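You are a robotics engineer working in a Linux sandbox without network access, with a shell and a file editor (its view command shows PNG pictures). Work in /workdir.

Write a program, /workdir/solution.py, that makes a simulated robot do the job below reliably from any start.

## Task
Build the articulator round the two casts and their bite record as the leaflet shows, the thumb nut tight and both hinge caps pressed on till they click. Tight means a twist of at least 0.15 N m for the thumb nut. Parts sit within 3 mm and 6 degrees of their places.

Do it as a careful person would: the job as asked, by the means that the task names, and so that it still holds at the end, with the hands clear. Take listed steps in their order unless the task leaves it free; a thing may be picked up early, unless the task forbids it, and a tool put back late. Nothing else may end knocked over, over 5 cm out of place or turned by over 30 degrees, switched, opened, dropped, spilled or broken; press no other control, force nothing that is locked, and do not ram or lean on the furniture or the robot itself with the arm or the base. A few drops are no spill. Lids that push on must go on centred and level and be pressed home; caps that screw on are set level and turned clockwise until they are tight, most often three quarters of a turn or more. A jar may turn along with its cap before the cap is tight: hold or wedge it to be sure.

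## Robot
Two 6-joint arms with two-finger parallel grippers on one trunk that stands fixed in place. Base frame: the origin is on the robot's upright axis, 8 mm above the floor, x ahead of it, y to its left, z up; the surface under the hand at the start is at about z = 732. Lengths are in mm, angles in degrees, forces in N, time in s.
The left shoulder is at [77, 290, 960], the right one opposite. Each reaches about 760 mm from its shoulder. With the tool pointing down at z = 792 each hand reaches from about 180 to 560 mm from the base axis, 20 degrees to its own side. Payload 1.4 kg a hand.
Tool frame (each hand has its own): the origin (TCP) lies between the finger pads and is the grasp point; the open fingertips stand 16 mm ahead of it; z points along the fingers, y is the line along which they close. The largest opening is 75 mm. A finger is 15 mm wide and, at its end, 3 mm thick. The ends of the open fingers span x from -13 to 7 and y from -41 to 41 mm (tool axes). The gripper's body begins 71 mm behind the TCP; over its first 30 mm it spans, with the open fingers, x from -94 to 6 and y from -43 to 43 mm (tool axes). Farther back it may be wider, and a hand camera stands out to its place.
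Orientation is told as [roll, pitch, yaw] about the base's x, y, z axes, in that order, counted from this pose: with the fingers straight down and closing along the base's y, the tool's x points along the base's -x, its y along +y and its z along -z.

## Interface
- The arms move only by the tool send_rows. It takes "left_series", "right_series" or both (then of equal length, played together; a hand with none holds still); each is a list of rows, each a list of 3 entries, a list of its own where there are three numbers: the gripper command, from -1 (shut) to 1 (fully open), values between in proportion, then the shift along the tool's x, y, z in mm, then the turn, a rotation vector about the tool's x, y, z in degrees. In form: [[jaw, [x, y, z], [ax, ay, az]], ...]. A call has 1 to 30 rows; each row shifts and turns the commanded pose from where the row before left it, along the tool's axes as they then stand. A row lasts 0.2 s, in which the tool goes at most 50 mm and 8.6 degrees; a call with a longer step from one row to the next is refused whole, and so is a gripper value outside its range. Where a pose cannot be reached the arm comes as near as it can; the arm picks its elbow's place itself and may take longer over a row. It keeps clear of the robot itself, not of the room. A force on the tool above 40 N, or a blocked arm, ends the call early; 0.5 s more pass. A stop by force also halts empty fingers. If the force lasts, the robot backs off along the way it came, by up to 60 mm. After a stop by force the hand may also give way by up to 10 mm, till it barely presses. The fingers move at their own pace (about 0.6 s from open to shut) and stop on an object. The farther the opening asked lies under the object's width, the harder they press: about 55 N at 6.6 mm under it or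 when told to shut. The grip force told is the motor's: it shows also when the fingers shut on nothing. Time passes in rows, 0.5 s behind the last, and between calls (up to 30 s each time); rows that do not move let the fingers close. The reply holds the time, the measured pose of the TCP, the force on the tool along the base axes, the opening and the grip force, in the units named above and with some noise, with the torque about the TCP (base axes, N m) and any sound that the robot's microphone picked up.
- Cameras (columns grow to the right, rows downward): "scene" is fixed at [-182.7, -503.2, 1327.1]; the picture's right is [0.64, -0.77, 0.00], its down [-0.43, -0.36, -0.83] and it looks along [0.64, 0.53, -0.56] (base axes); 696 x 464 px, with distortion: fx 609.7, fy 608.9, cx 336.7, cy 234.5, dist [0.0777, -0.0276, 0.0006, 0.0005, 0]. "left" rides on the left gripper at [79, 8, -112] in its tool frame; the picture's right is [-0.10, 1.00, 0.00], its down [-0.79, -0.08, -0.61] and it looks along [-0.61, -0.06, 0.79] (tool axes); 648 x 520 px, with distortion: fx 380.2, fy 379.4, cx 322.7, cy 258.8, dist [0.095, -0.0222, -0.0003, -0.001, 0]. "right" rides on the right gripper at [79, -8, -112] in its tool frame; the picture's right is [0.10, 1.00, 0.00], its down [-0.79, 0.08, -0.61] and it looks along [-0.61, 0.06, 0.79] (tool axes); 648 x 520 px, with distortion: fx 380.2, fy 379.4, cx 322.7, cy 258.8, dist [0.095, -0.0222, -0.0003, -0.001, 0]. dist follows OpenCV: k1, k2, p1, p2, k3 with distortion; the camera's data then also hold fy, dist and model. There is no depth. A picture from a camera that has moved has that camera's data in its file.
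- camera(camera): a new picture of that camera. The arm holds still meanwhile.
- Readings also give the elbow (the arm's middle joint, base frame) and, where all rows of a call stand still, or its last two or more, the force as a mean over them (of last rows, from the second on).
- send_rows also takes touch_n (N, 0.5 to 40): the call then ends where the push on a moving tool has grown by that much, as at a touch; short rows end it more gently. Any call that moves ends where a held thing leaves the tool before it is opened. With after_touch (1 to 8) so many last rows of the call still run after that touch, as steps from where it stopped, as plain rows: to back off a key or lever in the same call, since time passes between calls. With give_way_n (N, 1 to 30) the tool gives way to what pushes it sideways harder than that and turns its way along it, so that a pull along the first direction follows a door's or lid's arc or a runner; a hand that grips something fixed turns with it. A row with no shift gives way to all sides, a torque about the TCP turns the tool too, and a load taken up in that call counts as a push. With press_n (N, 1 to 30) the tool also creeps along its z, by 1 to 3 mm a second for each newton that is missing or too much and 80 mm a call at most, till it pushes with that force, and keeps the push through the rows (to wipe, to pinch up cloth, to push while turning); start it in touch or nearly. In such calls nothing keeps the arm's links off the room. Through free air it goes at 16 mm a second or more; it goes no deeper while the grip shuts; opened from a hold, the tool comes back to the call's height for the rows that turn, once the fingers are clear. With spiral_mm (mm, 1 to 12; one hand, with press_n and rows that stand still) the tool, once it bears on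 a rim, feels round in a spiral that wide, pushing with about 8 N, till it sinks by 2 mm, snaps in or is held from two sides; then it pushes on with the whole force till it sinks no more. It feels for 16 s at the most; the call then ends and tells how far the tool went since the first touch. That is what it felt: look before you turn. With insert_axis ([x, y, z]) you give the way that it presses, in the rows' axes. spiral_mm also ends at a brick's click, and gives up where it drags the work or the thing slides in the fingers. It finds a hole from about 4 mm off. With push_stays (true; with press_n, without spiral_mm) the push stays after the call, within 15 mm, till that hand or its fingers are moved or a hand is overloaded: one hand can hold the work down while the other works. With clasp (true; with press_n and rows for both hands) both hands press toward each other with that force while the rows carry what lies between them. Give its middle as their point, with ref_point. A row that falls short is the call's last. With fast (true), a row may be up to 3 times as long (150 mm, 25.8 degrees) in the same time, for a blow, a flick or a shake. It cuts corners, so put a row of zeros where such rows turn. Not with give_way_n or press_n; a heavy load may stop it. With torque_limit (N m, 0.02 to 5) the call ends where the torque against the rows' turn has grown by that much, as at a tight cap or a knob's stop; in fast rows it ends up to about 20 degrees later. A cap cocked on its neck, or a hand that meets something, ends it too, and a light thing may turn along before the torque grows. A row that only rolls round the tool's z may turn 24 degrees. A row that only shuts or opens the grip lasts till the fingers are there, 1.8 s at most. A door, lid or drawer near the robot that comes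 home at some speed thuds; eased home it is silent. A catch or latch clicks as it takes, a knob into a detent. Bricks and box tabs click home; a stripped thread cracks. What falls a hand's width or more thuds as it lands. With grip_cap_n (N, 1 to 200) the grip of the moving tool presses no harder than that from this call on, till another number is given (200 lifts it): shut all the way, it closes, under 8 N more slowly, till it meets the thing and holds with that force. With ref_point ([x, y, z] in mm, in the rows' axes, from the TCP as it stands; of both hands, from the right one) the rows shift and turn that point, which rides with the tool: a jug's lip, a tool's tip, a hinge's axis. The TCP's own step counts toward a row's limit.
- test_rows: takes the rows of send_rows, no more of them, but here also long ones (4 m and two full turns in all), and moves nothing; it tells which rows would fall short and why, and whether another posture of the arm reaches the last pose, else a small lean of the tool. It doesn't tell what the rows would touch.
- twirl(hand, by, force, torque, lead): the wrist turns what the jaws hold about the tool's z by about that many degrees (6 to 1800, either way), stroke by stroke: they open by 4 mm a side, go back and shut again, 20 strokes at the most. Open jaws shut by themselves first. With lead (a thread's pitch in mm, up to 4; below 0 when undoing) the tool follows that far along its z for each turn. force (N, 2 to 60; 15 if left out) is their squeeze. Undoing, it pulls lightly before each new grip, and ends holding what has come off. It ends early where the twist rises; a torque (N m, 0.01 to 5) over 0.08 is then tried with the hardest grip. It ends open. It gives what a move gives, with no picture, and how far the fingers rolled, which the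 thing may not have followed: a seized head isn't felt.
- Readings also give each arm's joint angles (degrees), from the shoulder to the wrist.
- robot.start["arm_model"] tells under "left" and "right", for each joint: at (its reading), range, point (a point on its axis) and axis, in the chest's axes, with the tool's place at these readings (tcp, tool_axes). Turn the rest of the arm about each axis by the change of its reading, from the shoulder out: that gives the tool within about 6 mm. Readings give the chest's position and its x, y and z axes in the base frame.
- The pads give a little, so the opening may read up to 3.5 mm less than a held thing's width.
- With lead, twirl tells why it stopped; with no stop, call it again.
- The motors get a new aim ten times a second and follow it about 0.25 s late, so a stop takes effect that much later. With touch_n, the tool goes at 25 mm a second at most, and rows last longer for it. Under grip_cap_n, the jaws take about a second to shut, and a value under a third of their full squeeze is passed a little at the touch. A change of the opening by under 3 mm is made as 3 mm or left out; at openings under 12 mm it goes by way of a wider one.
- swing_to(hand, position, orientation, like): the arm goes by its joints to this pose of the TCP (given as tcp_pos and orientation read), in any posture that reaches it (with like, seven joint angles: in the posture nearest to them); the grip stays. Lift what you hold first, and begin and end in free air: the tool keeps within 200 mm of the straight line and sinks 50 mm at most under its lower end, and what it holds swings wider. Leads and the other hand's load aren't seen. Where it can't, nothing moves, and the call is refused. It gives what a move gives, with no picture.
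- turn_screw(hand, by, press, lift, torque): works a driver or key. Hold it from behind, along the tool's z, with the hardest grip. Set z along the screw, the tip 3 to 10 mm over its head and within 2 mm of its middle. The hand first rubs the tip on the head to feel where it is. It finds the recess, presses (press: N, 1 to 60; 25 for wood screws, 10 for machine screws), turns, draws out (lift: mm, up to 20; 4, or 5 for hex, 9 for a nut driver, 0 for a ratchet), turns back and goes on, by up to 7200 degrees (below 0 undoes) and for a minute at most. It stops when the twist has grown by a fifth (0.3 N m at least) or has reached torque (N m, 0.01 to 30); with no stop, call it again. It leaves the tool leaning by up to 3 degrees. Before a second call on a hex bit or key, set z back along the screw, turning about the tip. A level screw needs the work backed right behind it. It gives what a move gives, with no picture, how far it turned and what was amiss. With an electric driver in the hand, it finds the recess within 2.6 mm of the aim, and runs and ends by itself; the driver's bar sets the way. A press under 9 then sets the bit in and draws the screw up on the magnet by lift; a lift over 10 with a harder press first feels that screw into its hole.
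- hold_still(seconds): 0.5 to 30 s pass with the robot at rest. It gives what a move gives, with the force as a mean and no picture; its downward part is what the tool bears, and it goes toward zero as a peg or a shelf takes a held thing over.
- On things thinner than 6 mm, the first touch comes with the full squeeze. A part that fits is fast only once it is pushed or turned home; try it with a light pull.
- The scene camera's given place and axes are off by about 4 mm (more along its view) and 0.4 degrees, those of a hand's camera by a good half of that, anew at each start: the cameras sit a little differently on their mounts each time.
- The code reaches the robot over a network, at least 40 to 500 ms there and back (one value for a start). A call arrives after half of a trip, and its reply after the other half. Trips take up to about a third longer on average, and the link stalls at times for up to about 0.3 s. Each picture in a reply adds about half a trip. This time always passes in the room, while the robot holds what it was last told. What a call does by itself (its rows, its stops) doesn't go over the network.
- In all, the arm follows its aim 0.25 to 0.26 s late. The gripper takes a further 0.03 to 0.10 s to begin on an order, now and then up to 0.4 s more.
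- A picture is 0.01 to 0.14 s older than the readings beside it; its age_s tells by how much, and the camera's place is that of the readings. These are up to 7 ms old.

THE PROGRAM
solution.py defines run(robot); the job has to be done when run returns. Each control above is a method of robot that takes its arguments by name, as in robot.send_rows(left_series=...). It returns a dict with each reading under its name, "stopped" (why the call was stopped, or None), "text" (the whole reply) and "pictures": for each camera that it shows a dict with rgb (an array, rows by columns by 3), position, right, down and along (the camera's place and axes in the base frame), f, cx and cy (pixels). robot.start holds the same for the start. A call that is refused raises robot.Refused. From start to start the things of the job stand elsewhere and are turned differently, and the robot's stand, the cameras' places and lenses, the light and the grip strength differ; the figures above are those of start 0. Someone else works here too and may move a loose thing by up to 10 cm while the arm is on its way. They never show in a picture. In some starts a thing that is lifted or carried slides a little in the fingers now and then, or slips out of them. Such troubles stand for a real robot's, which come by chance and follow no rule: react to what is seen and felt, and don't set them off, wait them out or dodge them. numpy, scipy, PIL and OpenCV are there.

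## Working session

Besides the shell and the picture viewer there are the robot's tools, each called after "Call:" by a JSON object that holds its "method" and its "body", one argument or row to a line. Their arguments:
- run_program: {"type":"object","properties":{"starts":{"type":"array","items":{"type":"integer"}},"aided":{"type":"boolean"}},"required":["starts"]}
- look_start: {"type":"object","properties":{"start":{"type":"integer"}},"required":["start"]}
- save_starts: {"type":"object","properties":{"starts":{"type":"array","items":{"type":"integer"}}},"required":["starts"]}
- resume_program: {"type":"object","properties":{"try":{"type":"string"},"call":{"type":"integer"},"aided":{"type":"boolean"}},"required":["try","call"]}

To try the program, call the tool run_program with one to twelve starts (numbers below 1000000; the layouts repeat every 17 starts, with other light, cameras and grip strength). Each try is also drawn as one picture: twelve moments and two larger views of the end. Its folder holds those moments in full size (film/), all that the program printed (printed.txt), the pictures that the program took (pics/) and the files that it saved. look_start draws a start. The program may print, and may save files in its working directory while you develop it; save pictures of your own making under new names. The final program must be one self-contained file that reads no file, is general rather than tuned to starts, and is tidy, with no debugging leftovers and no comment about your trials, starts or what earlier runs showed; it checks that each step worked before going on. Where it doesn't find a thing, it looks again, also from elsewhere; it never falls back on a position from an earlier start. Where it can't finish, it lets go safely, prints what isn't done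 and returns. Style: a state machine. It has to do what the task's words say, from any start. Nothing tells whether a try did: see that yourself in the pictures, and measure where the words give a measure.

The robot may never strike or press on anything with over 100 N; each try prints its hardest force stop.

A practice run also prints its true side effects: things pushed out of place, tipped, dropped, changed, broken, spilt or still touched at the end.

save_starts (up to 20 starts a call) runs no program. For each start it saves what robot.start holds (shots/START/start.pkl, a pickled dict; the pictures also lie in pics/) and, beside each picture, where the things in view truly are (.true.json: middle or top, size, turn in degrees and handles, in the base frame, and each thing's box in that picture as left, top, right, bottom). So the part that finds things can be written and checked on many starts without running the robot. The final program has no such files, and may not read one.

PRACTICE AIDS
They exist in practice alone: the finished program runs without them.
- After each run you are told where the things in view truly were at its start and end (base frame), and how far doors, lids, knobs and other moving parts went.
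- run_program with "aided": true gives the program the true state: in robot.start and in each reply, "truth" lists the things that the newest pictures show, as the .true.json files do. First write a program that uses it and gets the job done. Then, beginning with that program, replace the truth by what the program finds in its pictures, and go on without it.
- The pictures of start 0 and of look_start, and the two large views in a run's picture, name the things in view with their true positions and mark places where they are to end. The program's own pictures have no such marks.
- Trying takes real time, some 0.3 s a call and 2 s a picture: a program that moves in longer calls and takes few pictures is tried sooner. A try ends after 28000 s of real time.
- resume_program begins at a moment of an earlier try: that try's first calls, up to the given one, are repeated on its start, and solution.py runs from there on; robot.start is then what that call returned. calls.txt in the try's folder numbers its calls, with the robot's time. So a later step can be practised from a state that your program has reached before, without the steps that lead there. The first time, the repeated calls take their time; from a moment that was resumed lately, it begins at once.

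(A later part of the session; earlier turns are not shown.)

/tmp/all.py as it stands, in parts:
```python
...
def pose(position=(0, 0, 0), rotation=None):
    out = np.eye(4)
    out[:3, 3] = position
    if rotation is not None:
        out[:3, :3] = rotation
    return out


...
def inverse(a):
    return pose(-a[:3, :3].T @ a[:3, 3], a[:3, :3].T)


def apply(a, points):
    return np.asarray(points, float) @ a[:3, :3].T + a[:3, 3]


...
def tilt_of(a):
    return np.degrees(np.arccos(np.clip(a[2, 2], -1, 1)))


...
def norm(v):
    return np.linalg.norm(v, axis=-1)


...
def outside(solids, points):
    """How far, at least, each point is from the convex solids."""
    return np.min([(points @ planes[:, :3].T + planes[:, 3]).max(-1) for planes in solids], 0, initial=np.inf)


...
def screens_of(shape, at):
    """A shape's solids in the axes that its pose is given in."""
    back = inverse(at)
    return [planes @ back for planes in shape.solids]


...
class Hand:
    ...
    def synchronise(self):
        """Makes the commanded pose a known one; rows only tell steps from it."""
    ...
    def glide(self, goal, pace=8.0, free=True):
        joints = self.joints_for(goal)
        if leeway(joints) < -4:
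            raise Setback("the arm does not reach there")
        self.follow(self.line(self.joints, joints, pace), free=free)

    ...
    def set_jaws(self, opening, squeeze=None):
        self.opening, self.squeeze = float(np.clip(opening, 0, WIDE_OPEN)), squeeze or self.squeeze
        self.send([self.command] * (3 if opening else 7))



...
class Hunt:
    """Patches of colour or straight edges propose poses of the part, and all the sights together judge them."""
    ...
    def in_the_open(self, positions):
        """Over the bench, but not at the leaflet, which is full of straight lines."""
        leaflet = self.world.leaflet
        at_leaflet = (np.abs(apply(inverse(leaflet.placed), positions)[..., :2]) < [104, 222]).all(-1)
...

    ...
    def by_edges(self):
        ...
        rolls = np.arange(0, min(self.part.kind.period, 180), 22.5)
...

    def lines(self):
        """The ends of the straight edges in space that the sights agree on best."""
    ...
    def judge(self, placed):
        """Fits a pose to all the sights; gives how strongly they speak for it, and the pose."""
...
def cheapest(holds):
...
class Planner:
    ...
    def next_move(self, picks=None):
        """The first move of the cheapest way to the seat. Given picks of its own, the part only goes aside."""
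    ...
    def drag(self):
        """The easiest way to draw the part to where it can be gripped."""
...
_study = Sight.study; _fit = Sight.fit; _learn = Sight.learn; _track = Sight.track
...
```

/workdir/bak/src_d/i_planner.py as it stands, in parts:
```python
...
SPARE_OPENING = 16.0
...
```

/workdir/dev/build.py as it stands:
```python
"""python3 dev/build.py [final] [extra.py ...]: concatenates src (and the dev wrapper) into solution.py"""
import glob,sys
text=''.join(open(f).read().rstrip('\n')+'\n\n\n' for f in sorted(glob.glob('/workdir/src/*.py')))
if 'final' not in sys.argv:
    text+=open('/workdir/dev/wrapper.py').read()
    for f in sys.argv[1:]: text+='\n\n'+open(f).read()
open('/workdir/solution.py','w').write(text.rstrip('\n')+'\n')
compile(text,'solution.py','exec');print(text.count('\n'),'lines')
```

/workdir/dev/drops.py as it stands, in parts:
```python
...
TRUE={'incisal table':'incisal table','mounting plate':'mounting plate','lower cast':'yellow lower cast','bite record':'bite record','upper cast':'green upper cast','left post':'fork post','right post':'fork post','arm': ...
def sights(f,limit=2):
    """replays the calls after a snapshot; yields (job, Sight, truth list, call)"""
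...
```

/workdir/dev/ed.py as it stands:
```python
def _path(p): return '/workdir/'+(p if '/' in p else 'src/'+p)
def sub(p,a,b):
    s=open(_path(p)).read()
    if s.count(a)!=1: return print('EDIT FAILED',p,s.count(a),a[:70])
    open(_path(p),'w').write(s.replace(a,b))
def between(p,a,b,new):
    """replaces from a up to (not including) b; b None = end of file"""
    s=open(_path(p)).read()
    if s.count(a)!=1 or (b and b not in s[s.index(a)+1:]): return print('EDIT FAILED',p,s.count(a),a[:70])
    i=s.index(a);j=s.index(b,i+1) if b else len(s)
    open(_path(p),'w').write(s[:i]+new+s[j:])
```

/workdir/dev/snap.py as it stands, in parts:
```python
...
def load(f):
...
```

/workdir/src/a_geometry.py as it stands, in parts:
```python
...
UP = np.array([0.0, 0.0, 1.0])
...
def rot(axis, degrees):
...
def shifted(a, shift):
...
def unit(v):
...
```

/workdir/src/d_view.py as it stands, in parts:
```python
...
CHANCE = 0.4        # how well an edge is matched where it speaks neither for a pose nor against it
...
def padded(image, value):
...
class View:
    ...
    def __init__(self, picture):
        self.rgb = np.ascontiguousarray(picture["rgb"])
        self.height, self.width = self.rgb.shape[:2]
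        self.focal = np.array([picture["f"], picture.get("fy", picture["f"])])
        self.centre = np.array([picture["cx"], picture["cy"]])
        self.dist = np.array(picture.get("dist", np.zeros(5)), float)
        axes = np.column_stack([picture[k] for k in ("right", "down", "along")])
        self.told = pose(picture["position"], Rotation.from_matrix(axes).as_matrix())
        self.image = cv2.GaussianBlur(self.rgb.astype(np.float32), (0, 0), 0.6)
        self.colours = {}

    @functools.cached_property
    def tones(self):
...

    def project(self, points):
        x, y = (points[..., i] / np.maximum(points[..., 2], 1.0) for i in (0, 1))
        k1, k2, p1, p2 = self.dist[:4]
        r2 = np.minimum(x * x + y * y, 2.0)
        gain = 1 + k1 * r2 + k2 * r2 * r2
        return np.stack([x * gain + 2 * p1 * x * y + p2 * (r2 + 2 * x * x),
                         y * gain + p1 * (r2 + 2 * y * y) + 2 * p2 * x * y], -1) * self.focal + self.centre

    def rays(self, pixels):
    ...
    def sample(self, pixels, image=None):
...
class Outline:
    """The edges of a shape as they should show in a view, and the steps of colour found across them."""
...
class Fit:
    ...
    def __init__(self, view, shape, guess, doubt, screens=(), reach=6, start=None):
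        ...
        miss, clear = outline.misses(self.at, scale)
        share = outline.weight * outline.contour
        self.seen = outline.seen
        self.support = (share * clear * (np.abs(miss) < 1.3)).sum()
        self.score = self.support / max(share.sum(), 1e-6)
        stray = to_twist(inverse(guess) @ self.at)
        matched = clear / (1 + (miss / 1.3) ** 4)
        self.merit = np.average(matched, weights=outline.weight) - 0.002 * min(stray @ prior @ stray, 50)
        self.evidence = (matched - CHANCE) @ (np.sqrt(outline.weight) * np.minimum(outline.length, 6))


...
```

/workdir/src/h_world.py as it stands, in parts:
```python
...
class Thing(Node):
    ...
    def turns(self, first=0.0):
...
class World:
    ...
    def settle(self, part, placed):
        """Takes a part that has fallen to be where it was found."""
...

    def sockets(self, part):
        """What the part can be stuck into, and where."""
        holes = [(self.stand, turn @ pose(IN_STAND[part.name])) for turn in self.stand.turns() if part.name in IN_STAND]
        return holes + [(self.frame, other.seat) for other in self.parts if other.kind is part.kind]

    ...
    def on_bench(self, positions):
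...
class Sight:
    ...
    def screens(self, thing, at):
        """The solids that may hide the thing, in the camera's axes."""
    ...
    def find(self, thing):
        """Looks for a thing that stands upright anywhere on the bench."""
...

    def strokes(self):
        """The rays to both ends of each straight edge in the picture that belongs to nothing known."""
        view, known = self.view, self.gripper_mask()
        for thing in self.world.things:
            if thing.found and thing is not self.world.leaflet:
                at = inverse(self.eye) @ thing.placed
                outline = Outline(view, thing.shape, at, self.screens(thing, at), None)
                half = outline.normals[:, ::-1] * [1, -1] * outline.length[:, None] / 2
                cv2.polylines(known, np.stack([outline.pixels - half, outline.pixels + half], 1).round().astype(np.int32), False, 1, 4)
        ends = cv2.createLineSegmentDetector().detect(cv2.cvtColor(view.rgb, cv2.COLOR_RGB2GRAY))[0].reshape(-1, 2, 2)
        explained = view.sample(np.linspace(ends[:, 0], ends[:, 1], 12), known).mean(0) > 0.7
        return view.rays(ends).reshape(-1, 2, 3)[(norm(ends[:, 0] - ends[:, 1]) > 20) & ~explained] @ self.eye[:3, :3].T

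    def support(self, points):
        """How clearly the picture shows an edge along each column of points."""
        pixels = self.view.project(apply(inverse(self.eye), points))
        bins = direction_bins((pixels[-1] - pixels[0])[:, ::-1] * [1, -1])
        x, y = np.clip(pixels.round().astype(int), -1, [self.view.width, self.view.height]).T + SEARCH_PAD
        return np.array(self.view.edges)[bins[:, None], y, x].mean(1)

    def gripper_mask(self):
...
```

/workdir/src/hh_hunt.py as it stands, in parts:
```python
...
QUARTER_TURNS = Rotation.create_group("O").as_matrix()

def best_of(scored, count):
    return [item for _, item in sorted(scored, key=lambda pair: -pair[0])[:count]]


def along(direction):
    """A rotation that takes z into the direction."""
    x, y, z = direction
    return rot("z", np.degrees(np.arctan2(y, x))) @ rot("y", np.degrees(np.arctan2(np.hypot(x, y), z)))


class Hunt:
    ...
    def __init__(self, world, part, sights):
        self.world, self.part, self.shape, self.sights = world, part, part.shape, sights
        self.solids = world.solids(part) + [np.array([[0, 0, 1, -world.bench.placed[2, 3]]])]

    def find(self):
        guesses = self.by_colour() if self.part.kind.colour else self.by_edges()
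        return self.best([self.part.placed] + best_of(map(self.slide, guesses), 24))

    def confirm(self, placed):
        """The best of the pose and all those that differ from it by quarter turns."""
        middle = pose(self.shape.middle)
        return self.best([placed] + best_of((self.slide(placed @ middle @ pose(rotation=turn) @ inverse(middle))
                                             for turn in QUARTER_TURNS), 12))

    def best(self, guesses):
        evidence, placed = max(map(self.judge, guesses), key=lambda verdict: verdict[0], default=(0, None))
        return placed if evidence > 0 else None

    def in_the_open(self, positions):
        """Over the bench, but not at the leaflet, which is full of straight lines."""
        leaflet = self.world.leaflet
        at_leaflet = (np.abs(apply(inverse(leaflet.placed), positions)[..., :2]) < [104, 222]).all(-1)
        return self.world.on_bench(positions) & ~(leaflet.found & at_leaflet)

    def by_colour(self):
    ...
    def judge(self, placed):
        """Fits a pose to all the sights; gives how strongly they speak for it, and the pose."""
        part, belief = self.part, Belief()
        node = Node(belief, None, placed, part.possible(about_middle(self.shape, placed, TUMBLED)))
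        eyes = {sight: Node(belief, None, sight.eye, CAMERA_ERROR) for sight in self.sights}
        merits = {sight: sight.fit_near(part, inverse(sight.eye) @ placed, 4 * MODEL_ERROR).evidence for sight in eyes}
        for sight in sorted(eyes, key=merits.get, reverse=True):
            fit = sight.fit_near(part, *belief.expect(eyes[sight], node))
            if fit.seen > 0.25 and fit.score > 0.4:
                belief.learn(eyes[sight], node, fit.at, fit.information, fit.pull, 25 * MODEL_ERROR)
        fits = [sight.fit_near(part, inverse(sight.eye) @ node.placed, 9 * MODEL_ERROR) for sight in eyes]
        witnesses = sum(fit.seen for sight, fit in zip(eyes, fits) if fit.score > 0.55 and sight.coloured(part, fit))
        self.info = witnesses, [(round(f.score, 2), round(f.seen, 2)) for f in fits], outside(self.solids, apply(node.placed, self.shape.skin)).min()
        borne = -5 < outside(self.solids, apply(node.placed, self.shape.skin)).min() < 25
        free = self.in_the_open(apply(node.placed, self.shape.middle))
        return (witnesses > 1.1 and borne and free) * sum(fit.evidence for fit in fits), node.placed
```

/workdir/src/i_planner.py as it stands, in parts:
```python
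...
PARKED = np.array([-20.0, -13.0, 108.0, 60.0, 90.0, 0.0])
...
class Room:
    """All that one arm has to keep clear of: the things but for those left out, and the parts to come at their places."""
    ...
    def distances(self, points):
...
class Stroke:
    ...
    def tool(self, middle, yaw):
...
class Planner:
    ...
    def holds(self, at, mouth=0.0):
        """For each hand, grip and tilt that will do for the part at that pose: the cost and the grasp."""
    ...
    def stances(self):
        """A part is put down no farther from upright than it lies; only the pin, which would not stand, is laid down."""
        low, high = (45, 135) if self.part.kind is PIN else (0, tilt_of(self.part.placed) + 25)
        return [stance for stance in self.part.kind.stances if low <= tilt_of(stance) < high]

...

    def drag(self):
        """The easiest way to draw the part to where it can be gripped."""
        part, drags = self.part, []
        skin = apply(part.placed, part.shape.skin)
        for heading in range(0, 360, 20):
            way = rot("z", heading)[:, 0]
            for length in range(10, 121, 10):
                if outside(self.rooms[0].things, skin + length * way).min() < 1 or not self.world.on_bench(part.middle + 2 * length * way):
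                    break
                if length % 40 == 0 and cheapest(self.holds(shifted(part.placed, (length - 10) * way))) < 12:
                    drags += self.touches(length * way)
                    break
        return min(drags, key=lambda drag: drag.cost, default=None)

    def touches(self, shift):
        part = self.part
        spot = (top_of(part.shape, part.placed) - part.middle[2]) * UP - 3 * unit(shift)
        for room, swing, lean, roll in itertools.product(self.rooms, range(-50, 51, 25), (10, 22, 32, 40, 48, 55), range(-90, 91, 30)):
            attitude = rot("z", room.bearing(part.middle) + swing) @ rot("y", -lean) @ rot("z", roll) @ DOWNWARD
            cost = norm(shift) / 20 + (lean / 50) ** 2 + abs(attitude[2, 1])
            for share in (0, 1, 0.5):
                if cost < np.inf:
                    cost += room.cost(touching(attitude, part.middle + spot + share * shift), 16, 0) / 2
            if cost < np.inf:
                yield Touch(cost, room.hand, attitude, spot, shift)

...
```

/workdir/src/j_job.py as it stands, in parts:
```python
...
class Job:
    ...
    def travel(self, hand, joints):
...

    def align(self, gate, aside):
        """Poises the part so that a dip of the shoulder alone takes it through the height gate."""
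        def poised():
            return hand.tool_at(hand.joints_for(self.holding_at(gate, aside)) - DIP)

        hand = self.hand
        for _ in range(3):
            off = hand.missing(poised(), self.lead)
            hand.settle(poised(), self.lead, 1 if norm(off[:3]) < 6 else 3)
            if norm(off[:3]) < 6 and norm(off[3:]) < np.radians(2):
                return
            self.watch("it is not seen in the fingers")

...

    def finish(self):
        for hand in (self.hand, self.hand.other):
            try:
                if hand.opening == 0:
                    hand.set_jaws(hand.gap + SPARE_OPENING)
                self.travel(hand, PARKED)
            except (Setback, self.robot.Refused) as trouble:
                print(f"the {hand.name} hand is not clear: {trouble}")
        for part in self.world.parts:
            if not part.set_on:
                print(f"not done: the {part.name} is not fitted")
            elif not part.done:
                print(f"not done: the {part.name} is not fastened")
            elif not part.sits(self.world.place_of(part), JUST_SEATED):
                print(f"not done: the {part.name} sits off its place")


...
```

```bash
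cd /workdir && cat dev/loc_test.py | head -30; python3 dev/mont.py /tmp/m6.png 1 1 /tmp/rp/loc_{02927_aarm,02927_rpost,02929_lpost,02929_ipin,02820_rpost,02820_ipin}.png; python3 -c "
from PIL import Image; print(Image.open('/tmp/m6.png').size)"
```

```text
"""python3 loc_test.py run... [only=name] : locate on the drop snapshots"""
from drops import *
only=[a[5:] for a in sys.argv if a.startswith('only=')]
os.makedirs('/tmp/rp',exist_ok=True)
def fix(j):
    for t in j.world.things:
        for k,v in dict(fallen=False,lead_over_twin=0.,mishaps=collections.Counter()).items():
            if not hasattr(t,k): setattr(t,k,v)
def draw(S,p,placed,name):
    ims=[]
    for s in S:
        im=(255*(s.view.rgb[...,::-1]/255.)**.75).astype(np.uint8);at=inverse(s.eye)@placed;c=s.view.project(apply(at,p.shape.middle));r=p.shape.radius*380/at[2,3]*1.3+15
        M=np.array([[-130/r,0,130+c[0]*130/r],[0,-130/r,130+c[1]*130/r]]);im=cv2.warpAffine(im,M,(260,260),flags=cv2.INTER_CUBIC)
        if p.found:
            for q in Outline(s.view,p.shape,at,s.screens(p,at),None).pixels: cv2.circle(im,tuple(int(v) for v in M@np.r_[q,1]),0,(0,255,0),-1)
        cv2.putText(im,name,(3,12),0,.4,(0,255,255));ims.append(im)
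    cv2.imwrite('/tmp/rp/loc_%s.png'%name,np.hstack(ims))
if __name__=='__main__':
  for run in [a for a in sys.argv[1:] if '=' not in a]:
    for f in sorted(glob.glob(f'/workdir/runs/024_start{run}/s*_dropped.pkl')):
        S=[];T=[]
        if only and not any(o in load(f).part.name for o in only): continue
        for j,s,truth,n in sights(f):
            fix(j);p=j.part;p.fallen=True;s.fits={};s.learned={};_study=sys.modules['snap']._study;_study(s);S.append(s)
            T+=[x for x in truth if x['name']==TRUE[p.name] and norm((x['centre']-p.middle)[:2])<150]
        t=min(T,key=lambda x:norm((x['centre']-p.middle)[:2]),default=None);t0=time.time();ok=j.world.locate(p,S);name='%s_%s'%(run,p.name[0]+p.name.split()[-1][:4])
        if not t: print(name,'no truth',ok);continue
        off=np.median([x['centre']-q.middle for x in truth for q in j.world.things if q.found and q is not p and q.name.split()[-1]==x['name'].split()[-1] and norm(x['centre']-q.middle)<35] or [np.zeros(3)],0);t=dict(t,centre=t['centre']-off)
        good=ok and norm(p.middle-t['centre'])<14 and abs(wrap(tilt_of(p.placed)-t['tilt'],180 if p.kind.reversible else 360))<6
        print(name,'OK' if good else 'BAD','t%d'%t['tilt'],*(((p.middle-t['centre']).round(),'t%.0f'%tilt_of(p.placed)) if ok and not good else ()),'%.0fs'%(time.time()-t0),end='; ',flush=True)
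(1040, 1560)
```

View /tmp/m6.png

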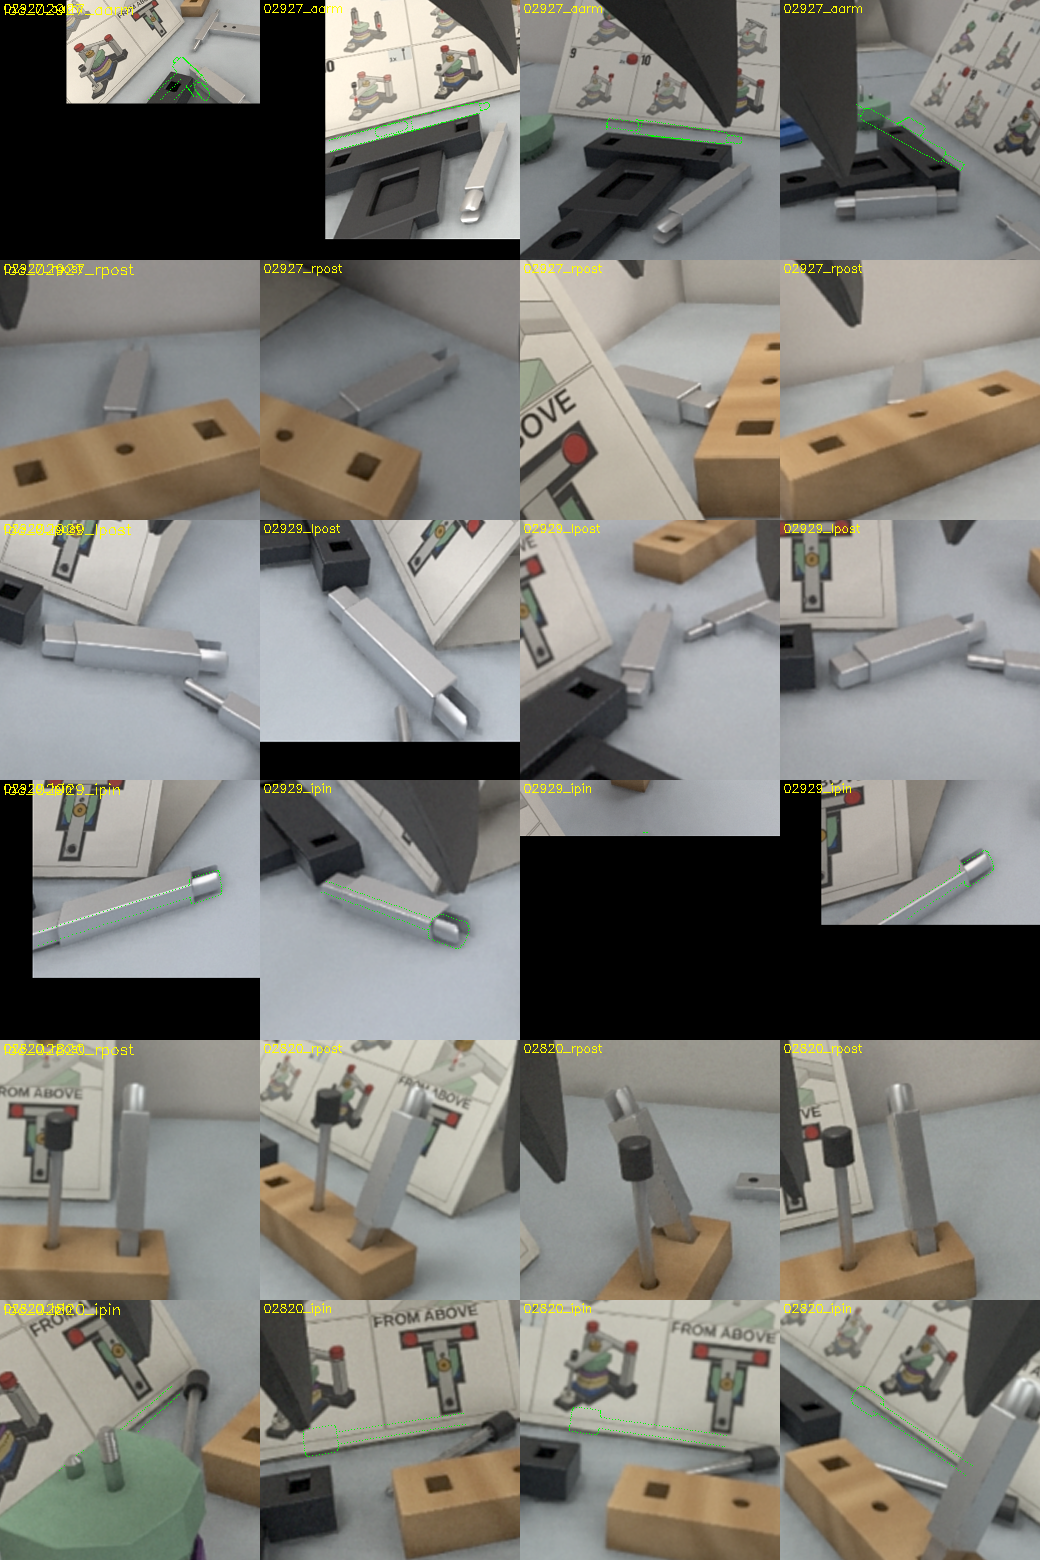

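```bash
cd /workdir && cat > dev/hunt_dbg.py <<'EOF'
"""hunt_dbg.py run part-name: stage by stage"""
from drops import *
import snap
def case(d,name):
    for f in sorted(glob.glob(f'/workdir/runs/{d}/s*_search.pkl')):
        if load(f).part.name==name: break
    S=[];T=[]
    for j,s,truth,n in sights(f,4):
        p=j.part;p.fallen=True;s.fits={};s.learned={};snap._study(s);S.append(s);T+=truth
    w=j.world
    off=np.median([x['centre']-q.middle for x in T for q in w.things if q.found and q.name.split()[-1]==x['name'].split()[-1] and norm(x['centre']-q.middle)<35] or [np.zeros(3)],0)
    t=min([x for x in T if x['name']==TRUE[p.name] and not any(q.found and norm(q.middle+off-x['centre'])<14 for q in w.parts)],key=lambda x:norm(x['centre']-off-p.middle))
    return w,p,S,t['centre']-off,t
if __name__=='__main__':
  for d,name in zip(sys.argv[1::2],sys.argv[2::2]):
    w,p,S,c,t=case(d,name);H=Hunt(w,p,S)
    print(d,name,'leaflet',w.leaflet.found,apply(inverse(w.leaflet.placed),c).round(),'open',H.in_the_open(c),'tilt',t['tilt'],[w.leaflet in s.confirmed for s in S])
    print(' lines',[int(norm(l.mean(0)-c)) for l in H.lines()])
    sl=sorted(map(H.slide,H.by_edges()),key=lambda x:-x[0])
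    print(' slid',[(i,round(s,2),int(norm(apply(a,p.shape.middle)-c)),int(tilt_of(a))) for i,(s,a) in enumerate(sl) if i<4 or norm(apply(a,p.shape.middle)-c)<12][:12])
    for s,a in [x for x in sl if norm(apply(x[1],p.shape.middle)-c)<12][:5]:
        e,b=H.judge(a);print('  ',round(s,2),int(e),(apply(b,p.shape.middle)-c).round(),int(tilt_of(b)),H.info)
EOF
cd dev; (./py hunt_dbg.py 029_start29 'left post' 028_start20 'right post' 028_start20 'incisal pin' > /tmp/h1.txt 2>&1 &  ./py hunt_dbg.py 029_start27 'right post' 029_start27 arm > /tmp/h2.txt 2>&1; wait); cat /tmp/h1.txt /tmp/h2.txt | sed 's/np.float64//g' | cut -c1-330
```

```text
029_start29 left post leaflet True [-129. -213.    8.] open True tilt 90 [True, True, True, True]
 lines [76, 57, 270, 12, 43, 75, 269, 78, 241, 39, 239, 232, 249, 244, 271, 119, 111, 273, 272, 101, 62, 111, 110, 41, 41, 157, 138, 5, 168, 159]
 slid [(0, (0.98), 178, 88), (1, (0.95), 178, 91), (2, (0.93), 145, 91), (3, (0.89), 147, 91), (152, (0.49), 5, 89), (153, (0.49), 5, 90), (166, (0.47), 2, 89), (181, (0.45), 5, 89), (193, (0.44), 7, 86), (194, (0.44), 5, 90), (195, (0.44), 2, 90), (197, (0.44), 3, 93)]
   0.49 408 [ 3.  1. -1.] 89 ((2.9597336459964096), [((0.74), (0.98)), ((0.7), (0.99)), ((0.54), (0.95)), ((0.68), (0.99))], (-2.052390376845665))
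   0.49 299 [ 2. -2.  1.] 89 ((2.9674315404513427), [((0.63), (0.98)), ((0.58), (0.98)), ((0.49), (0.93)), ((0.66), (1.0))], (-2.652785255751837))
   0.47 406 [ 2.  0. -1.] 89 ((2.9488452523796553), [((0.73), (0.98)), ((0.7), (0.98)), ((0.53), (0.96)), ((0.67), (0.99))], (-1.4874615462956626))
   0.45 335 [ 3. -1. -0.] 88 ((3.9179160933367587), [((0.59), (0.98)), ((0.65), (0.98)), ((0.6), (0.97)), ((0.61), (0.99))], (-4.002318124430644))
   0.44 382 [ 3.  1. -2.] 90 ((2.9680039488689554), [((0.71), (0.98)), ((0.71), (0.99)), ((0.47), (0.94)), ((0.65), (1.0))], (-2.9054204744296612))
028_start20 right post leaflet True [-185. -221.   74.] open True tilt 22 [True, True, True, True]
 lines [175, 144, 88, 15, 214, 188, 166, 31, 16, 211, 190, 177, 105, 95, 171, 141, 261, 87, 147, 171, 205, 163, 26, 92, 158, 90, 95, 101, 307, 187]
 slid [(0, (0.89), 90, 111), (1, (0.84), 92, 68), (2, (0.79), 3, 158), (3, (0.79), 2, 21), (4, (0.74), 1, 26), (5, (0.74), 3, 153), (6, (0.73), 1, 21), (8, (0.71), 3, 158), (9, (0.71), 1, 21), (11, (0.65), 1, 21), (13, (0.64), 3, 21), (14, (0.63), 1, 26)]
   0.79 0 [ 1. -1.  3.] 157 ((3.7226415756252766), [((0.73), (0.99)), ((0.82), (0.99)), ((0.77), (0.76)), ((0.77), (0.99))], (-5.590283658424141))
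   0.79 0 [-1. -1. -0.] 22 ((3.5754922326773952), [((0.82), (0.95)), ((0.84), (0.95)), ((0.88), (0.72)), ((0.81), (0.95))], (-9.430700929073737))
   0.74 0 [-1. -1. -0.] 22 ((3.5754922326773952), [((0.82), (0.95)), ((0.84), (0.95)), ((0.89), (0.72)), ((0.81), (0.95))], (-9.424216268908026))
   0.74 0 [ 1. -2.  3.] 157 ((2.7153772225863806), [((0.67), (0.99)), ((0.8), (0.98)), ((0.8), (0.75)), ((0.49), (0.99))], (-6.165917656390093))
   0.73 0 [-1. -0. -0.] 22 ((3.5919903737491654), [((0.67), (0.96)), ((0.79), (0.95)), ((0.76), (0.72)), ((0.73), (0.96))], (-9.899215145693802))
028_start20 incisal pin leaflet True [-137. -141.    5.] open True tilt 87 [True, True, True, True]
 lines [257, 32, 91, 136, 147, 90, 291, 242, 97, 310, 283, 62, 245, 31, 94, 32, 181, 111, 20, 275, 109, 246, 288, 167, 127, 169, 30, 299, 127, 21]
 slid [(0, (0.7), 24, 94), (1, (0.68), 23, 94), (2, (0.68), 29, 92), (3, (0.66), 15, 98)]
029_start27 right post leaflet True [   7. -323.    9.] open True tilt 90 [True, True, False, False]
 lines [207, 141, 195, 199, 136, 209, 214, 134, 197, 179, 231, 206, 205, 215, 205, 229, 221, 225, 203, 231, 219, 199, 215, 214, 114, 201, 204, 175, 179, 276]
 slid [(0, (0.38), 210, 34), (1, (0.38), 210, 145), (2, (0.36), 115, 95), (3, (0.35), 210, 145)]
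029_start27 arm leaflet True [-225. -210.    6.] open True tilt 0 [True, True, True, True]
 lines [146, 146, 139, 195, 105, 59, 17, 76, 155, 58, 55, 110, 130, 197, 154, 16, 147, 16, 72, 137, 172, 140, 219, 210, 198, 67, 140, 133, 96, 136]
 slid [(0, (0.72), 201, 28), (1, (0.7), 175, 134), (2, (0.7), 172, 134), (3, (0.69), 224, 151), (39, (0.31), 1, 1), (46, (0.27), 1, 0), (49, (0.26), 0, 0), (145, (0.04), 7, 157), (160, (0.03), 5, 157), (200, (-0.02), 2, 134), (240, (-0.05), 6, 157), (249, (-0.06), 5, 134)]
   0.31 764 [ 2. -0. -0.] 1 ((3.0), [((0.67), (1.0)), ((0.68), (1.0)), ((0.8), (1.0)), ((0.52), (1.0))], (-2.1631024201412856))
   0.27 766 [ 2. -0. -0.] 1 ((3.0), [((0.67), (1.0)), ((0.69), (1.0)), ((0.81), (1.0)), ((0.52), (1.0))], (-2.0471174415279165))
   0.26 766 [ 2. -0. -0.] 1 ((3.0), [((0.67), (1.0)), ((0.69), (1.0)), ((0.81), (1.0)), ((0.52), (1.0))], (-2.1331224198344216))
   0.04 0 [ 1. -1. -4.] 157 ((2.0), [((0.63), (1.0)), ((0.26), (1.0)), ((0.59), (1.0)), ((0.49), (1.0))], (-24.069123143514844))
   0.03 0 [ 1. -1. -4.] 157 ((2.0), [((0.63), (1.0)), ((0.23), (1.0)), ((0.59), (1.0)), ((0.5), (1.0))], (-23.827211117094294))
```

```bash
cd /workdir && cat > /tmp/e1.py <<'EOF'
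from ed import *
sub('d_view.py','''        self.colours = {}

''','''        self.colours, self.explained = {}, np.zeros(self.rgb.shape[:2], np.uint8)

''')
sub('d_view.py','''    def project(self, points):''','''    def explain(self, mask):
        """The edges under the mask belong to known things, and from now on speak for no other."""
        self.explained = mask
        self.edges = [np.minimum(layer, 1 - 0.7 * padded(mask, 0), dtype=np.float32) for layer in self.edges]

    def project(self, points):''')
sub('d_view.py','''        self.evidence = (matched - CHANCE) @ (np.sqrt''','''        telling = np.minimum(matched - CHANCE, 1 - view.sample(outline.pixels[None], view.explained)[0])
        self.evidence = telling @ (np.sqrt''')
between('h_world.py','    def strokes(self):','    def support(self','''    def explain(self, but):
        """Marks the gripper and the edges of all known things in the view."""
        known = self.gripper_mask()
        for thing in self.world.things:
            if thing.found and thing is not but:
                at = inverse(self.eye) @ thing.placed
                outline = Outline(self.view, thing.shape, at, self.screens(thing, at), None)
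                half = outline.normals[:, ::-1] * [1, -1] * outline.length[:, None] / 2
                dashes = np.stack([outline.pixels - half, outline.pixels + half], 1).round().astype(np.int32)
                cv2.polylines(known, dashes, False, 1, 8 if thing is self.world.leaflet else 4)
        self.view.explain(known)

    def strokes(self):
        """The rays to both ends of each straight edge in the picture that is not explained."""
        view = self.view
        ends = cv2.createLineSegmentDetector().detect(cv2.cvtColor(view.rgb, cv2.COLOR_RGB2GRAY))[0].reshape(-1, 2, 2)
        explained = view.sample(np.linspace(ends[:, 0], ends[:, 1], 12), view.explained).mean(0) > 0.7
        return view.rays(ends).reshape(-1, 2, 3)[(norm(ends[:, 0] - ends[:, 1]) > 20) & ~explained] @ self.eye[:3, :3].T

''')
between('hh_hunt.py','def best_of(','def along(','')
between('hh_hunt.py','    def find(self):','    def in_the_open','''    def find(self):
        guesses = self.by_colour() if self.part.kind.colour else self.by_edges()
        return self.best(self.part.placed, guesses, 16 if self.part.kind.colour else 6)

    def confirm(self, placed):
        """The best of the pose and all those that differ from it by quarter turns."""
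        middle = pose(self.shape.middle)
        return self.best(placed, [placed @ middle @ pose(rotation=turn) @ inverse(middle) for turn in QUARTER_TURNS], 12)

    def best(self, hunch, guesses, most):
        """Judges a hunch and the likeliest guesses, of which no more than most may lie in one place."""
        chosen = [hunch]
        for _, placed in sorted(map(self.slide, guesses), key=lambda slid: -slid[0]):
            if len(chosen) < 32 and sum(norm(apply(placed - other, self.shape.middle)) < 45 for other in chosen[1:]) < most:
                chosen.append(placed)
        evidence, placed = max(map(self.judge, chosen), key=lambda verdict: verdict[0])
        return placed if evidence > 1.5 * self.shape.radius else None

''')
sub('hh_hunt.py','''-world.bench.placed[2, 3]]])]
''','''-world.bench.placed[2, 3]]])]
        for sight in sights:
            sight.explain(part)
''')
sub('hh_hunt.py','''        borne = -5 < outside(self.solids, apply(node.placed, self.shape.skin)).min() < 25
        free = self.in_the_open(apply(node.placed, self.shape.middle))
        return (witnesses > 1.1 and borne and free) * sum''','''        clear = outside(self.solids, apply(node.placed, self.shape.skin))
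        possible = clear.min() < 25 and np.quantile(clear, 0.25) > -5 and self.in_the_open(apply(node.placed, self.shape.middle))
        return (witnesses > 1.1 and possible) * sum''')
EOF
dev/py /tmp/e1.py; python3 dev/build.py; cd dev; (./py hunt_test.py runs/029_start{18,21,23,27} 2>&1 | cut -c1-150) > /tmp/h1.txt 2>&1 & (./py hunt_test.py runs/029_start29 runs/028_start{20,24,26,28} 2>&1 | cut -c1-150) > /tmp/h2.txt 2>&1; wait; cat /tmp/h1.txt /tmp/h2.txt | sed -E 's/\[[^]]*\] (t[0-9]+ ev[0-9]+).* ([0-9]+s)$/\1 \2/' | tr '\n' ';'
```

```text
2641 lines
02918_lpost OK t111 t111 ev302 16s;02918_aarm OK t8 t7 ev1411 33s;02918_ipin OK t92 t91 ev448 7s;02918_rpost OK t90 t90 ev553 16s;02921_lpost OK t90 t89 ev196 17s;02921_aarm OK t0 t1 ev811 32s;02921_ipin OK t96 t95 ev380 7s;02921_rpost OK t71 t71 ev460 15s;02923_lpost OK t61 t61 ev286 16s;02923_aarm OK t16 t16 ev1412 33s;02923_ipin OK t87 t88 ev371 3s;02923_rpost OK t90 t89 ev490 14s;02927_lpost OK t90 t90 ev489 15s;02927_aarm OK t0 t1 ev763 29s;02927_ipin OK t95 t92 ev300 4s;02927_rpost BAD t90 15s;02929_lpost OK t90 t90 ev374 17s;02929_aarm OK t20 t160 ev766 31s;02929_ipin OK t5 t5 ev362 5s;02929_rpost OK t104 t104 ev584 21s;02820_itabl OK t90 t91 ev177 7s;02820_mplat OK t8 t8 ev408 7s;02820_lcast OK t180 t180 ev409 21s;02820_rpost OK t22 t22 ev239 17s;02820_ipin BAD t87 7s;02824_itabl OK t90 t91 ev223 4s;02824_lcast OK t0 t0 ev540 18s;02824_breco OK t0 t0 ev561 5s;02824_ucast OK t90 t90 ev198 13s;02824_aarm OK t75 t109 ev345 28s;02826_lcast OK t0 t0 ev437 13s;02826_breco OK t0 t0 ev528 6s;02826_lpost OK t0 t1 ev321 16s;02828_mplat OK t0 t0 ev871 8s;02828_lcast OK t0 t1 ev310 9s;02828_breco OK t0 t1 ev406 4s;02828_ucast OK t0 t1 ev879 15s;02828_rpost OK t0 t0 ev422 14s;
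```

```bash
cd /workdir && cp -r src bak/src_f && cat > dev/hunt_plan.py <<'EOF'
"""hunt_plan.py runs...: what the planner does with located fallen parts (cached in /tmp/hp)"""
from hunt_dbg import *
os.makedirs('/tmp/hp',exist_ok=True)
only=[a[5:] for a in sys.argv if a.startswith('only=')]
for d in [a for a in sys.argv[1:] if '=' not in a]:
    for name in dict.fromkeys(load(f).part.name for f in sorted(glob.glob(f'/workdir/runs/{d}/s*_search.pkl'))):
        if only and not any(o in name for o in only): continue
        try: w,p,S,c,t=case(d,name)
        except ValueError: continue
        k=f'/tmp/hp/{d}_{name}.pkl'
        if not os.path.exists(k): pickle.dump(Hunt(w,p,S).find(),open(k,'wb'))
        at=pickle.load(open(k,'rb'))
        if at is None: continue
        w.settle(p,at);t0=time.time();P=Planner(w,p);m=P.next_move()
        dr=None if m else P.drag()
        print(d[:3]+d[9:],name,p.middle.round(),'t%d'%tilt_of(at),'picks',len(P.picks),'%.1f'%cheapest(P.picks),*(('move %.1f tilt %d stop %s'%(m.cost,m.tilt,m.stopover and int(tilt_of(m.stopover[1]))),) if m else ('NO MOVE drag',dr and dr.shift.round())),'%.0fs'%(time.time()-t0),flush=True)
EOF
cd dev; (./py hunt_plan.py 029_start{18,21,23,27} 2>&1 | cut -c1-150) > /tmp/h1.txt 2>&1 & (./py hunt_plan.py 029_start29 028_start{20,24,26,28} only=post only=arm only=pin 2>&1 | cut -c1-150) > /tmp/h2.txt 2>&1; wait; cat /tmp/h1.txt /tmp/h2.txt
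```

```text
02918 left post [585. -92. 759.] t110 picks 0 inf NO MOVE drag None 0s
02918 arm [387. 164. 743.] t7 picks 6 0.3 move 0.3 tilt 0 stop None 0s
02918 incisal pin [372. 103. 744.] t91 picks 19 0.0 move 7.7 tilt -78 stop 87 1s
02918 right post [444. -99. 741.] t90 picks 11 0.4 move 8.3 tilt -54 stop None 0s
02921 left post [480. -98. 753.] t89 picks 0 inf NO MOVE drag None 0s
02921 arm [376. -82. 753.] t1 picks 20 0.0 move 1.0 tilt 12 stop None 0s
02921 incisal pin [299. -84. 761.] t95 picks 11 0.9 move 9.9 tilt -102 stop 87 1s
02921 right post [519. -14. 769.] t70 picks 11 1.2 move 5.7 tilt -24 stop None 0s
02923 left post [562. -69. 772.] t61 picks 4 0.8 NO MOVE drag None 2s
02923 arm [495. 288. 767.] t15 picks 5 0.0 move 0.9 tilt 24 stop None 0s
02923 incisal pin [ 447. -254.  749.] t88 picks 15 0.5 move 9.4 tilt 78 stop 87 1s
02923 right post [ 384. -191.  752.] t89 picks 11 0.1 move 7.9 tilt 54 stop None 0s
02927 left post [466.  54. 750.] t89 picks 13 0.1 move 15.8 tilt -41 stop 0 2s
02927 arm [481. -75. 747.] t1 picks 6 0.3 move 2.1 tilt 36 stop None 0s
02927 incisal pin [457. -47. 753.] t91 picks 19 0.2 move 6.1 tilt -54 stop None 1s
02929 left post [508.  15. 741.] t89 picks 0 inf NO MOVE drag [  7. -39.   0.] 2s
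02929 arm [454. 245. 752.] t160 picks 0 inf NO MOVE drag None 0s
02929 incisal pin [ 565. -180.  796.] t4 picks 11 1.1 move 6.4 tilt 54 stop None 1s
02929 right post [428. 100. 756.] t103 picks 1 7.4 move 16.4 tilt -102 stop 90 3s
02820 right post [ 548. -197.  816.] t22 picks 6 0.3 move 4.5 tilt 44 stop None 0s
02824 arm [476.   9. 785.] t109 picks 0 inf NO MOVE drag None 0s
02826 left post [ 431. -138.  795.] t0 picks 28 0.1 move 3.8 tilt 36 stop None 0s
02828 right post [ 445. -180.  792.] t0 picks 13 0.1 move 5.5 tilt 44 stop None 0s
```

```bash
cd /workdir && sed -n 1,30p src/a_geometry.py && grep -n "def lying" -A14 src/b_shape.py && grep -n "def skin" -B1 -A8 src/b_shape.py && grep -n "def outside" -A8 src/*.py
```

```text
import collections
import functools
import itertools
import re
from dataclasses import dataclass, replace

import cv2
import numpy as np
from scipy.spatial import ConvexHull
from scipy.spatial.distance import cdist
from scipy.spatial.transform import Rotation

# ---------------------------------------------------------------------------
# Poses are 4 x 4 matrices in mm; angles are in degrees, twists in mm and rad
# ---------------------------------------------------------------------------

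UP = np.array([0.0, 0.0, 1.0])
DOWNWARD = np.diag([-1.0, 1.0, -1.0])


def rot(axis, degrees):
    c, s = np.cos(np.radians(degrees)), np.sin(np.radians(degrees))
    if axis == "x":
        return np.array([[1, 0, 0], [0, c, -s], [0, s, c]])
    if axis == "y":
        return np.array([[c, 0, s], [0, 1, 0], [-s, 0, c]])
    return np.array([[c, -s, 0], [s, c, 0], [0, 0, 1]])


def pose(position=(0, 0, 0), rotation=None):
116:    def lying(self, rotation):
117-        """The pose in which the shape, turned so, touches a level top with its middle over the origin."""
118-        x, y, _ = rotation @ self.middle
119-        return pose((-x, -y, -(np.vstack(self.corners) @ rotation[2]).min()), rotation)
120-
121-    @functools.cached_property
122-    def footings(self):
123-        """The outward directions of the faces that it can rest on without tipping, the steadiest first."""
124-        centre = np.average([corners.mean(0) for corners in self.corners], 0,
125-                            [ConvexHull(corners).volume for corners in self.corners])
126-        planes = halfspaces(np.vstack(self.corners))
127-        heights = -planes @ np.r_[centre, 1]
128-        feet = np.c_[centre + heights[:, None] * planes[:, :3], np.ones(len(planes))]
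129-        return [planes[i, :3] for i in np.argsort(heights) if (planes @ feet[i]).max() < 0.002]
130-
110-    @functools.cached_property
111:    def skin(self):
112-        """Some points all over the shape."""
113-        points = np.vstack(self.corners + [self.samples[:, :3]])
114-        return points[np.unique(np.round(points / 8), axis=0, return_index=True)[1]]
115-
116-    def lying(self, rotation):
117-        """The pose in which the shape, turned so, touches a level top with its middle over the origin."""
118-        x, y, _ = rotation @ self.middle
119-        return pose((-x, -y, -(np.vstack(self.corners) @ rotation[2]).min()), rotation)
src/b_shape.py:23:def outside(solids, points):
src/b_shape.py-24-    """How far, at least, each point is from the convex solids."""
src/b_shape.py-25-    return np.min([(points @ planes[:, :3].T + planes[:, 3]).max(-1) for planes in solids], 0, initial=np.inf)
src/b_shape.py-26-
src/b_shape.py-27-
src/b_shape.py-28-def hidden(solids, eye, points, slack=0.4):
src/b_shape.py-29-    """Which points have one of the convex solids between them and the eye."""
src/b_shape.py-30-    out = np.zeros(len(points), bool)
src/b_shape.py-31-    rays = points - eye
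```

```bash
cd /workdir && cat > /tmp/e1.py <<'EOF'
from ed import *
sub('a_geometry.py','import collections\n','import collections\nimport contextlib\n')
between('i_planner.py','    def drag(self):','        for room, swing, lean, roll','''    def drag(self):
        """The easiest way to draw the part to where it can be gripped, once it has slid off what it leans on."""
        part, things, drags = self.part, self.rooms[0].things, []
        skin, lying = apply(part.placed, part.shape.skin), self.world.laid_down(part)
        least = min(outside(things, skin).min() - 1, 1)
        for heading in range(0, 360, 20):
            way = rot("z", heading)[:, 0]
            for length in range(10, 121, 10):
                if outside(things, skin + length * way).min() < least or not self.world.on_bench(part.middle + 2 * length * way):
                    break
                if length % 40 == 0 and cheapest(self.holds(shifted(lying, (length - 10) * way))) < 12:
                    drags += self.touches(length * way)
                    break
        return min(drags, key=lambda drag: drag.cost, default=None)

    def touches(self, shift):
        part = self.part
        column = np.arange(0, 60, 0.25)[:, None] * UP - 3 * unit(shift)
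        spot = column[np.flatnonzero(outside(screens_of(part.shape, part.placed), part.middle + column) < 0.1).max(initial=0)]
''')
sub('i_planner.py','tilt_of(self.part.placed) + 25)','tilt_of(self.part.placed) + 45)')
sub('h_world.py','''    def sockets(self, part):''','''    def laid_down(self, part):
        """The pose that the part would sink into if it leant on nothing."""
        down = min(part.shape.footings, key=lambda down: part.placed[2, :3] @ down)
        tip = Rotation.align_vectors([-UP], [part.placed[:3, :3] @ down])[0].as_matrix()
        return shifted(part.shape.lying(tip @ part.placed[:3, :3]), (*part.middle[:2], self.bench.placed[2, 3]))

    def sockets(self, part):''')
between('j_job.py','    def finish(self):','        for part in self.world.parts:\n            if not part.set_on','''    def finish(self):
        with contextlib.suppress(Setback, self.robot.Refused):
            if self.held:
                self.set_down()
        for hand in (self.hand, self.hand.other):
            try:
                if hand.opening == 0:
                    hand.set_jaws(hand.gap + SPARE_OPENING)
                self.travel(hand, PARKED)
            except (Setback, self.robot.Refused) as trouble:
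                print(f"the {hand.name} hand is not clear: {trouble}")
''')
sub('j_job.py','''    def align(self, gate, aside):''','''    def set_down(self):
        """Lowers the held part onto whatever lies under it."""
        room, skin = Room(self.world, self.hand, [self.part]), apply(self.part.placed, self.part.shape.skin)
        drop = next((drop for drop in range(0, 400, 2) if room.distances(skin - drop * UP).min() < 1), 0)
        self.hand.synchronise()
        self.hand.glide(shifted(self.hand.tool.placed, -drop * UP), free=False)

    def align(self, gate, aside):''')
EOF
dev/py /tmp/e1.py; python3 dev/build.py; python3 -c "
import scipy; print(scipy.__version__)
from scipy.spatial.transform import Rotation as R
print(R.align_vectors([[0,0,-1]],[[0.3,0,-0.95]])[0].as_rotvec())"; cd dev; (./py hunt_plan.py 029_start{18,21,23} only=left 2>&1 | cut -c1-150) > /tmp/h1.txt 2>&1 & (./py hunt_plan.py 029_start29 028_start24 only=left only=arm 2>&1 | cut -c1-150) > /tmp/h2.txt 2>&1; wait; cat /tmp/h1.txt /tmp/h2.txt
```

```text
2660 lines
1.16.1
[0.         0.30587887 0.        ]
02918 left post [585. -92. 759.] t110 picks 0 inf NO MOVE drag None 0s
02921 left post [480. -98. 753.] t89 picks 0 inf NO MOVE drag [ 7. 39.  0.] 10s
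02923 left post [562. -69. 772.] t61 picks 4 0.8 move 8.2 tilt 90 stop 90 1s
02929 left post [508.  15. 741.] t89 picks 0 inf NO MOVE drag [  7. -39.   0.] 2s
02929 arm [454. 245. 752.] t160 picks 0 inf NO MOVE drag None 0s
02824 arm [476.   9. 785.] t109 picks 0 inf NO MOVE drag None 0s
```

```bash
cd /workdir && cat > /tmp/e1.py <<'EOF'
from ed import *
between('i_planner.py','        part, things, drags = self.part','        return min(drags','''        part, lying, drags = self.part, self.world.laid_down(self.part), []
        skin, lengths = apply(lying, part.shape.skin), np.arange(0, 121, 10)
        for heading in range(0, 360, 20):
            way = rot("z", heading)[:, 0]
            overlaps = [(outside(self.rooms[0].things, skin + length * way) < 1).sum() for length in lengths]
            for length, overlap in zip(lengths[1:], overlaps[1:]):
                if overlap > 1.3 * overlaps[0] or not self.world.on_bench(part.middle + 2 * length * way):
                    break
                if length % 40 == 0 and not overlap and cheapest(self.holds(shifted(lying, (length - 10) * way))) < 12:
                    drags += self.touches(length * way)
                    break
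''')
EOF
dev/py /tmp/e1.py; python3 dev/build.py; cd dev; (./py hunt_plan.py 029_start{18,21} only=left 2>&1 | cut -c1-150) > /tmp/h1.txt 2>&1 & (./py hunt_plan.py 029_start29 028_start24 only=left only=arm 2>&1 | cut -c1-150) > /tmp/h2.txt 2>&1; wait; cat /tmp/h1.txt /tmp/h2.txt
```

```text
2660 lines
02918 left post [585. -92. 759.] t110 picks 0 inf NO MOVE drag [-75. -27.   0.] 3s
02921 left post [480. -98. 753.] t89 picks 0 inf NO MOVE drag [ 7. 39.  0.] 10s
02929 left post [508.  15. 741.] t89 picks 0 inf NO MOVE drag [  7. -39.   0.] 2s
02929 arm [454. 245. 752.] t160 picks 0 inf NO MOVE drag None 0s
02824 arm [476.   9. 785.] t109 picks 0 inf NO MOVE drag None 0s
```

```bash
cd /workdir/dev && cat > /tmp/t1.py <<'EOF'
from hunt_dbg import *
from loc_test import draw
for d,name in (('029_start29','arm'),('028_start24','arm')):
    w,p,S,c,t=case(d,name);at=pickle.load(open(f'/tmp/hp/{d}_{name}.pkl','rb'));w.settle(p,at)
    print(at[:3,:3].round(2), tilt_of(w.laid_down(p)), len(p.shape.footings))
    P=Planner(w,p);ly=w.laid_down(p);skin=apply(ly,p.shape.skin)
    for h in range(0,360,40):
        way=rot('z',h)[:,0]
        print(h,[int((outside(P.rooms[0].things,skin+l*way)<1).sum()) for l in range(0,121,10)],[round(cheapest(P.holds(shifted(ly,l*way))),1) for l in (30,70)],[len(list(P.touches(l*way))) for l in (40,80)])
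EOF
./py /tmp/t1.py | sed 's/np.float64//g'; python3 mont.py /tmp/m6.png 1 1 /tmp/rp/loc_{02929_aarm,02824_aarm}.png
```

```text
[[ 0.98  0.11  0.14]
 [ 0.15 -0.94 -0.31]
 [ 0.1   0.32 -0.94]] 179.99999590544545 10
0 [4, 0, 6, 27, 45, 73, 87, 94, 99, 108, 114, 120, 125] [inf, (1.5)] [168, 153]
40 [4, 0, 1, 11, 29, 41, 56, 75, 98, 97, 98, 104, 109] [inf, (0.1)] [96, 91]
80 [4, 1, 6, 6, 10, 22, 21, 16, 10, 4, 1, 0, 0] [inf, inf] [0, 0]
120 [4, 7, 16, 10, 16, 20, 26, 19, 21, 21, 27, 28, 28] [inf, inf] [0, 0]
160 [4, 14, 16, 19, 28, 20, 14, 19, 13, 10, 2, 5, 12] [inf, inf] [179, 147]
200 [4, 15, 18, 23, 29, 22, 25, 24, 22, 16, 18, 18, 18] [(1.9), (1.5)] [178, 153]
240 [4, 9, 21, 26, 29, 36, 43, 45, 50, 57, 55, 42, 37] [(1.3), inf] [187, 181]
280 [4, 3, 9, 9, 19, 27, 31, 42, 52, 53, 58, 59, 54] [inf, inf] [189, 185]
320 [4, 0, 5, 22, 37, 59, 89, 105, 109, 117, 122, 126, 129] [inf, inf] [137, 0]
[[ 0.73 -0.17  0.67]
 [ 0.48 -0.57 -0.67]
 [ 0.49  0.81 -0.33]] 94.10989424911311 10
0 [17, 7, 0, 6, 15, 16, 13, 16, 19, 23, 28, 25, 33] [inf, inf] [1, 0]
40 [17, 9, 2, 0, 1, 4, 7, 11, 17, 25, 37, 44, 45] [inf, inf] [4, 0]
80 [17, 17, 19, 20, 29, 30, 37, 58, 72, 62, 44, 32, 20] [inf, inf] [0, 0]
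120 [17, 22, 30, 42, 52, 52, 49, 38, 18, 20, 19, 11, 3] [inf, inf] [0, 0]
160 [17, 21, 32, 39, 54, 61, 61, 62, 34, 8, 2, 1, 0] [inf, inf] [189, 192]
200 [17, 19, 20, 23, 30, 32, 26, 20, 18, 11, 8, 7, 0] [inf, inf] [204, 201]
240 [17, 18, 18, 18, 16, 11, 4, 0, 0, 0, 0, 0, 0] [inf, inf] [178, 167]
280 [17, 17, 23, 44, 48, 29, 13, 7, 0, 0, 0, 0, 0] [inf, inf] [149, 127]
320 [17, 10, 8, 20, 13, 2, 0, 0, 0, 4, 9, 13, 20] [inf, inf] [123, 96]
```

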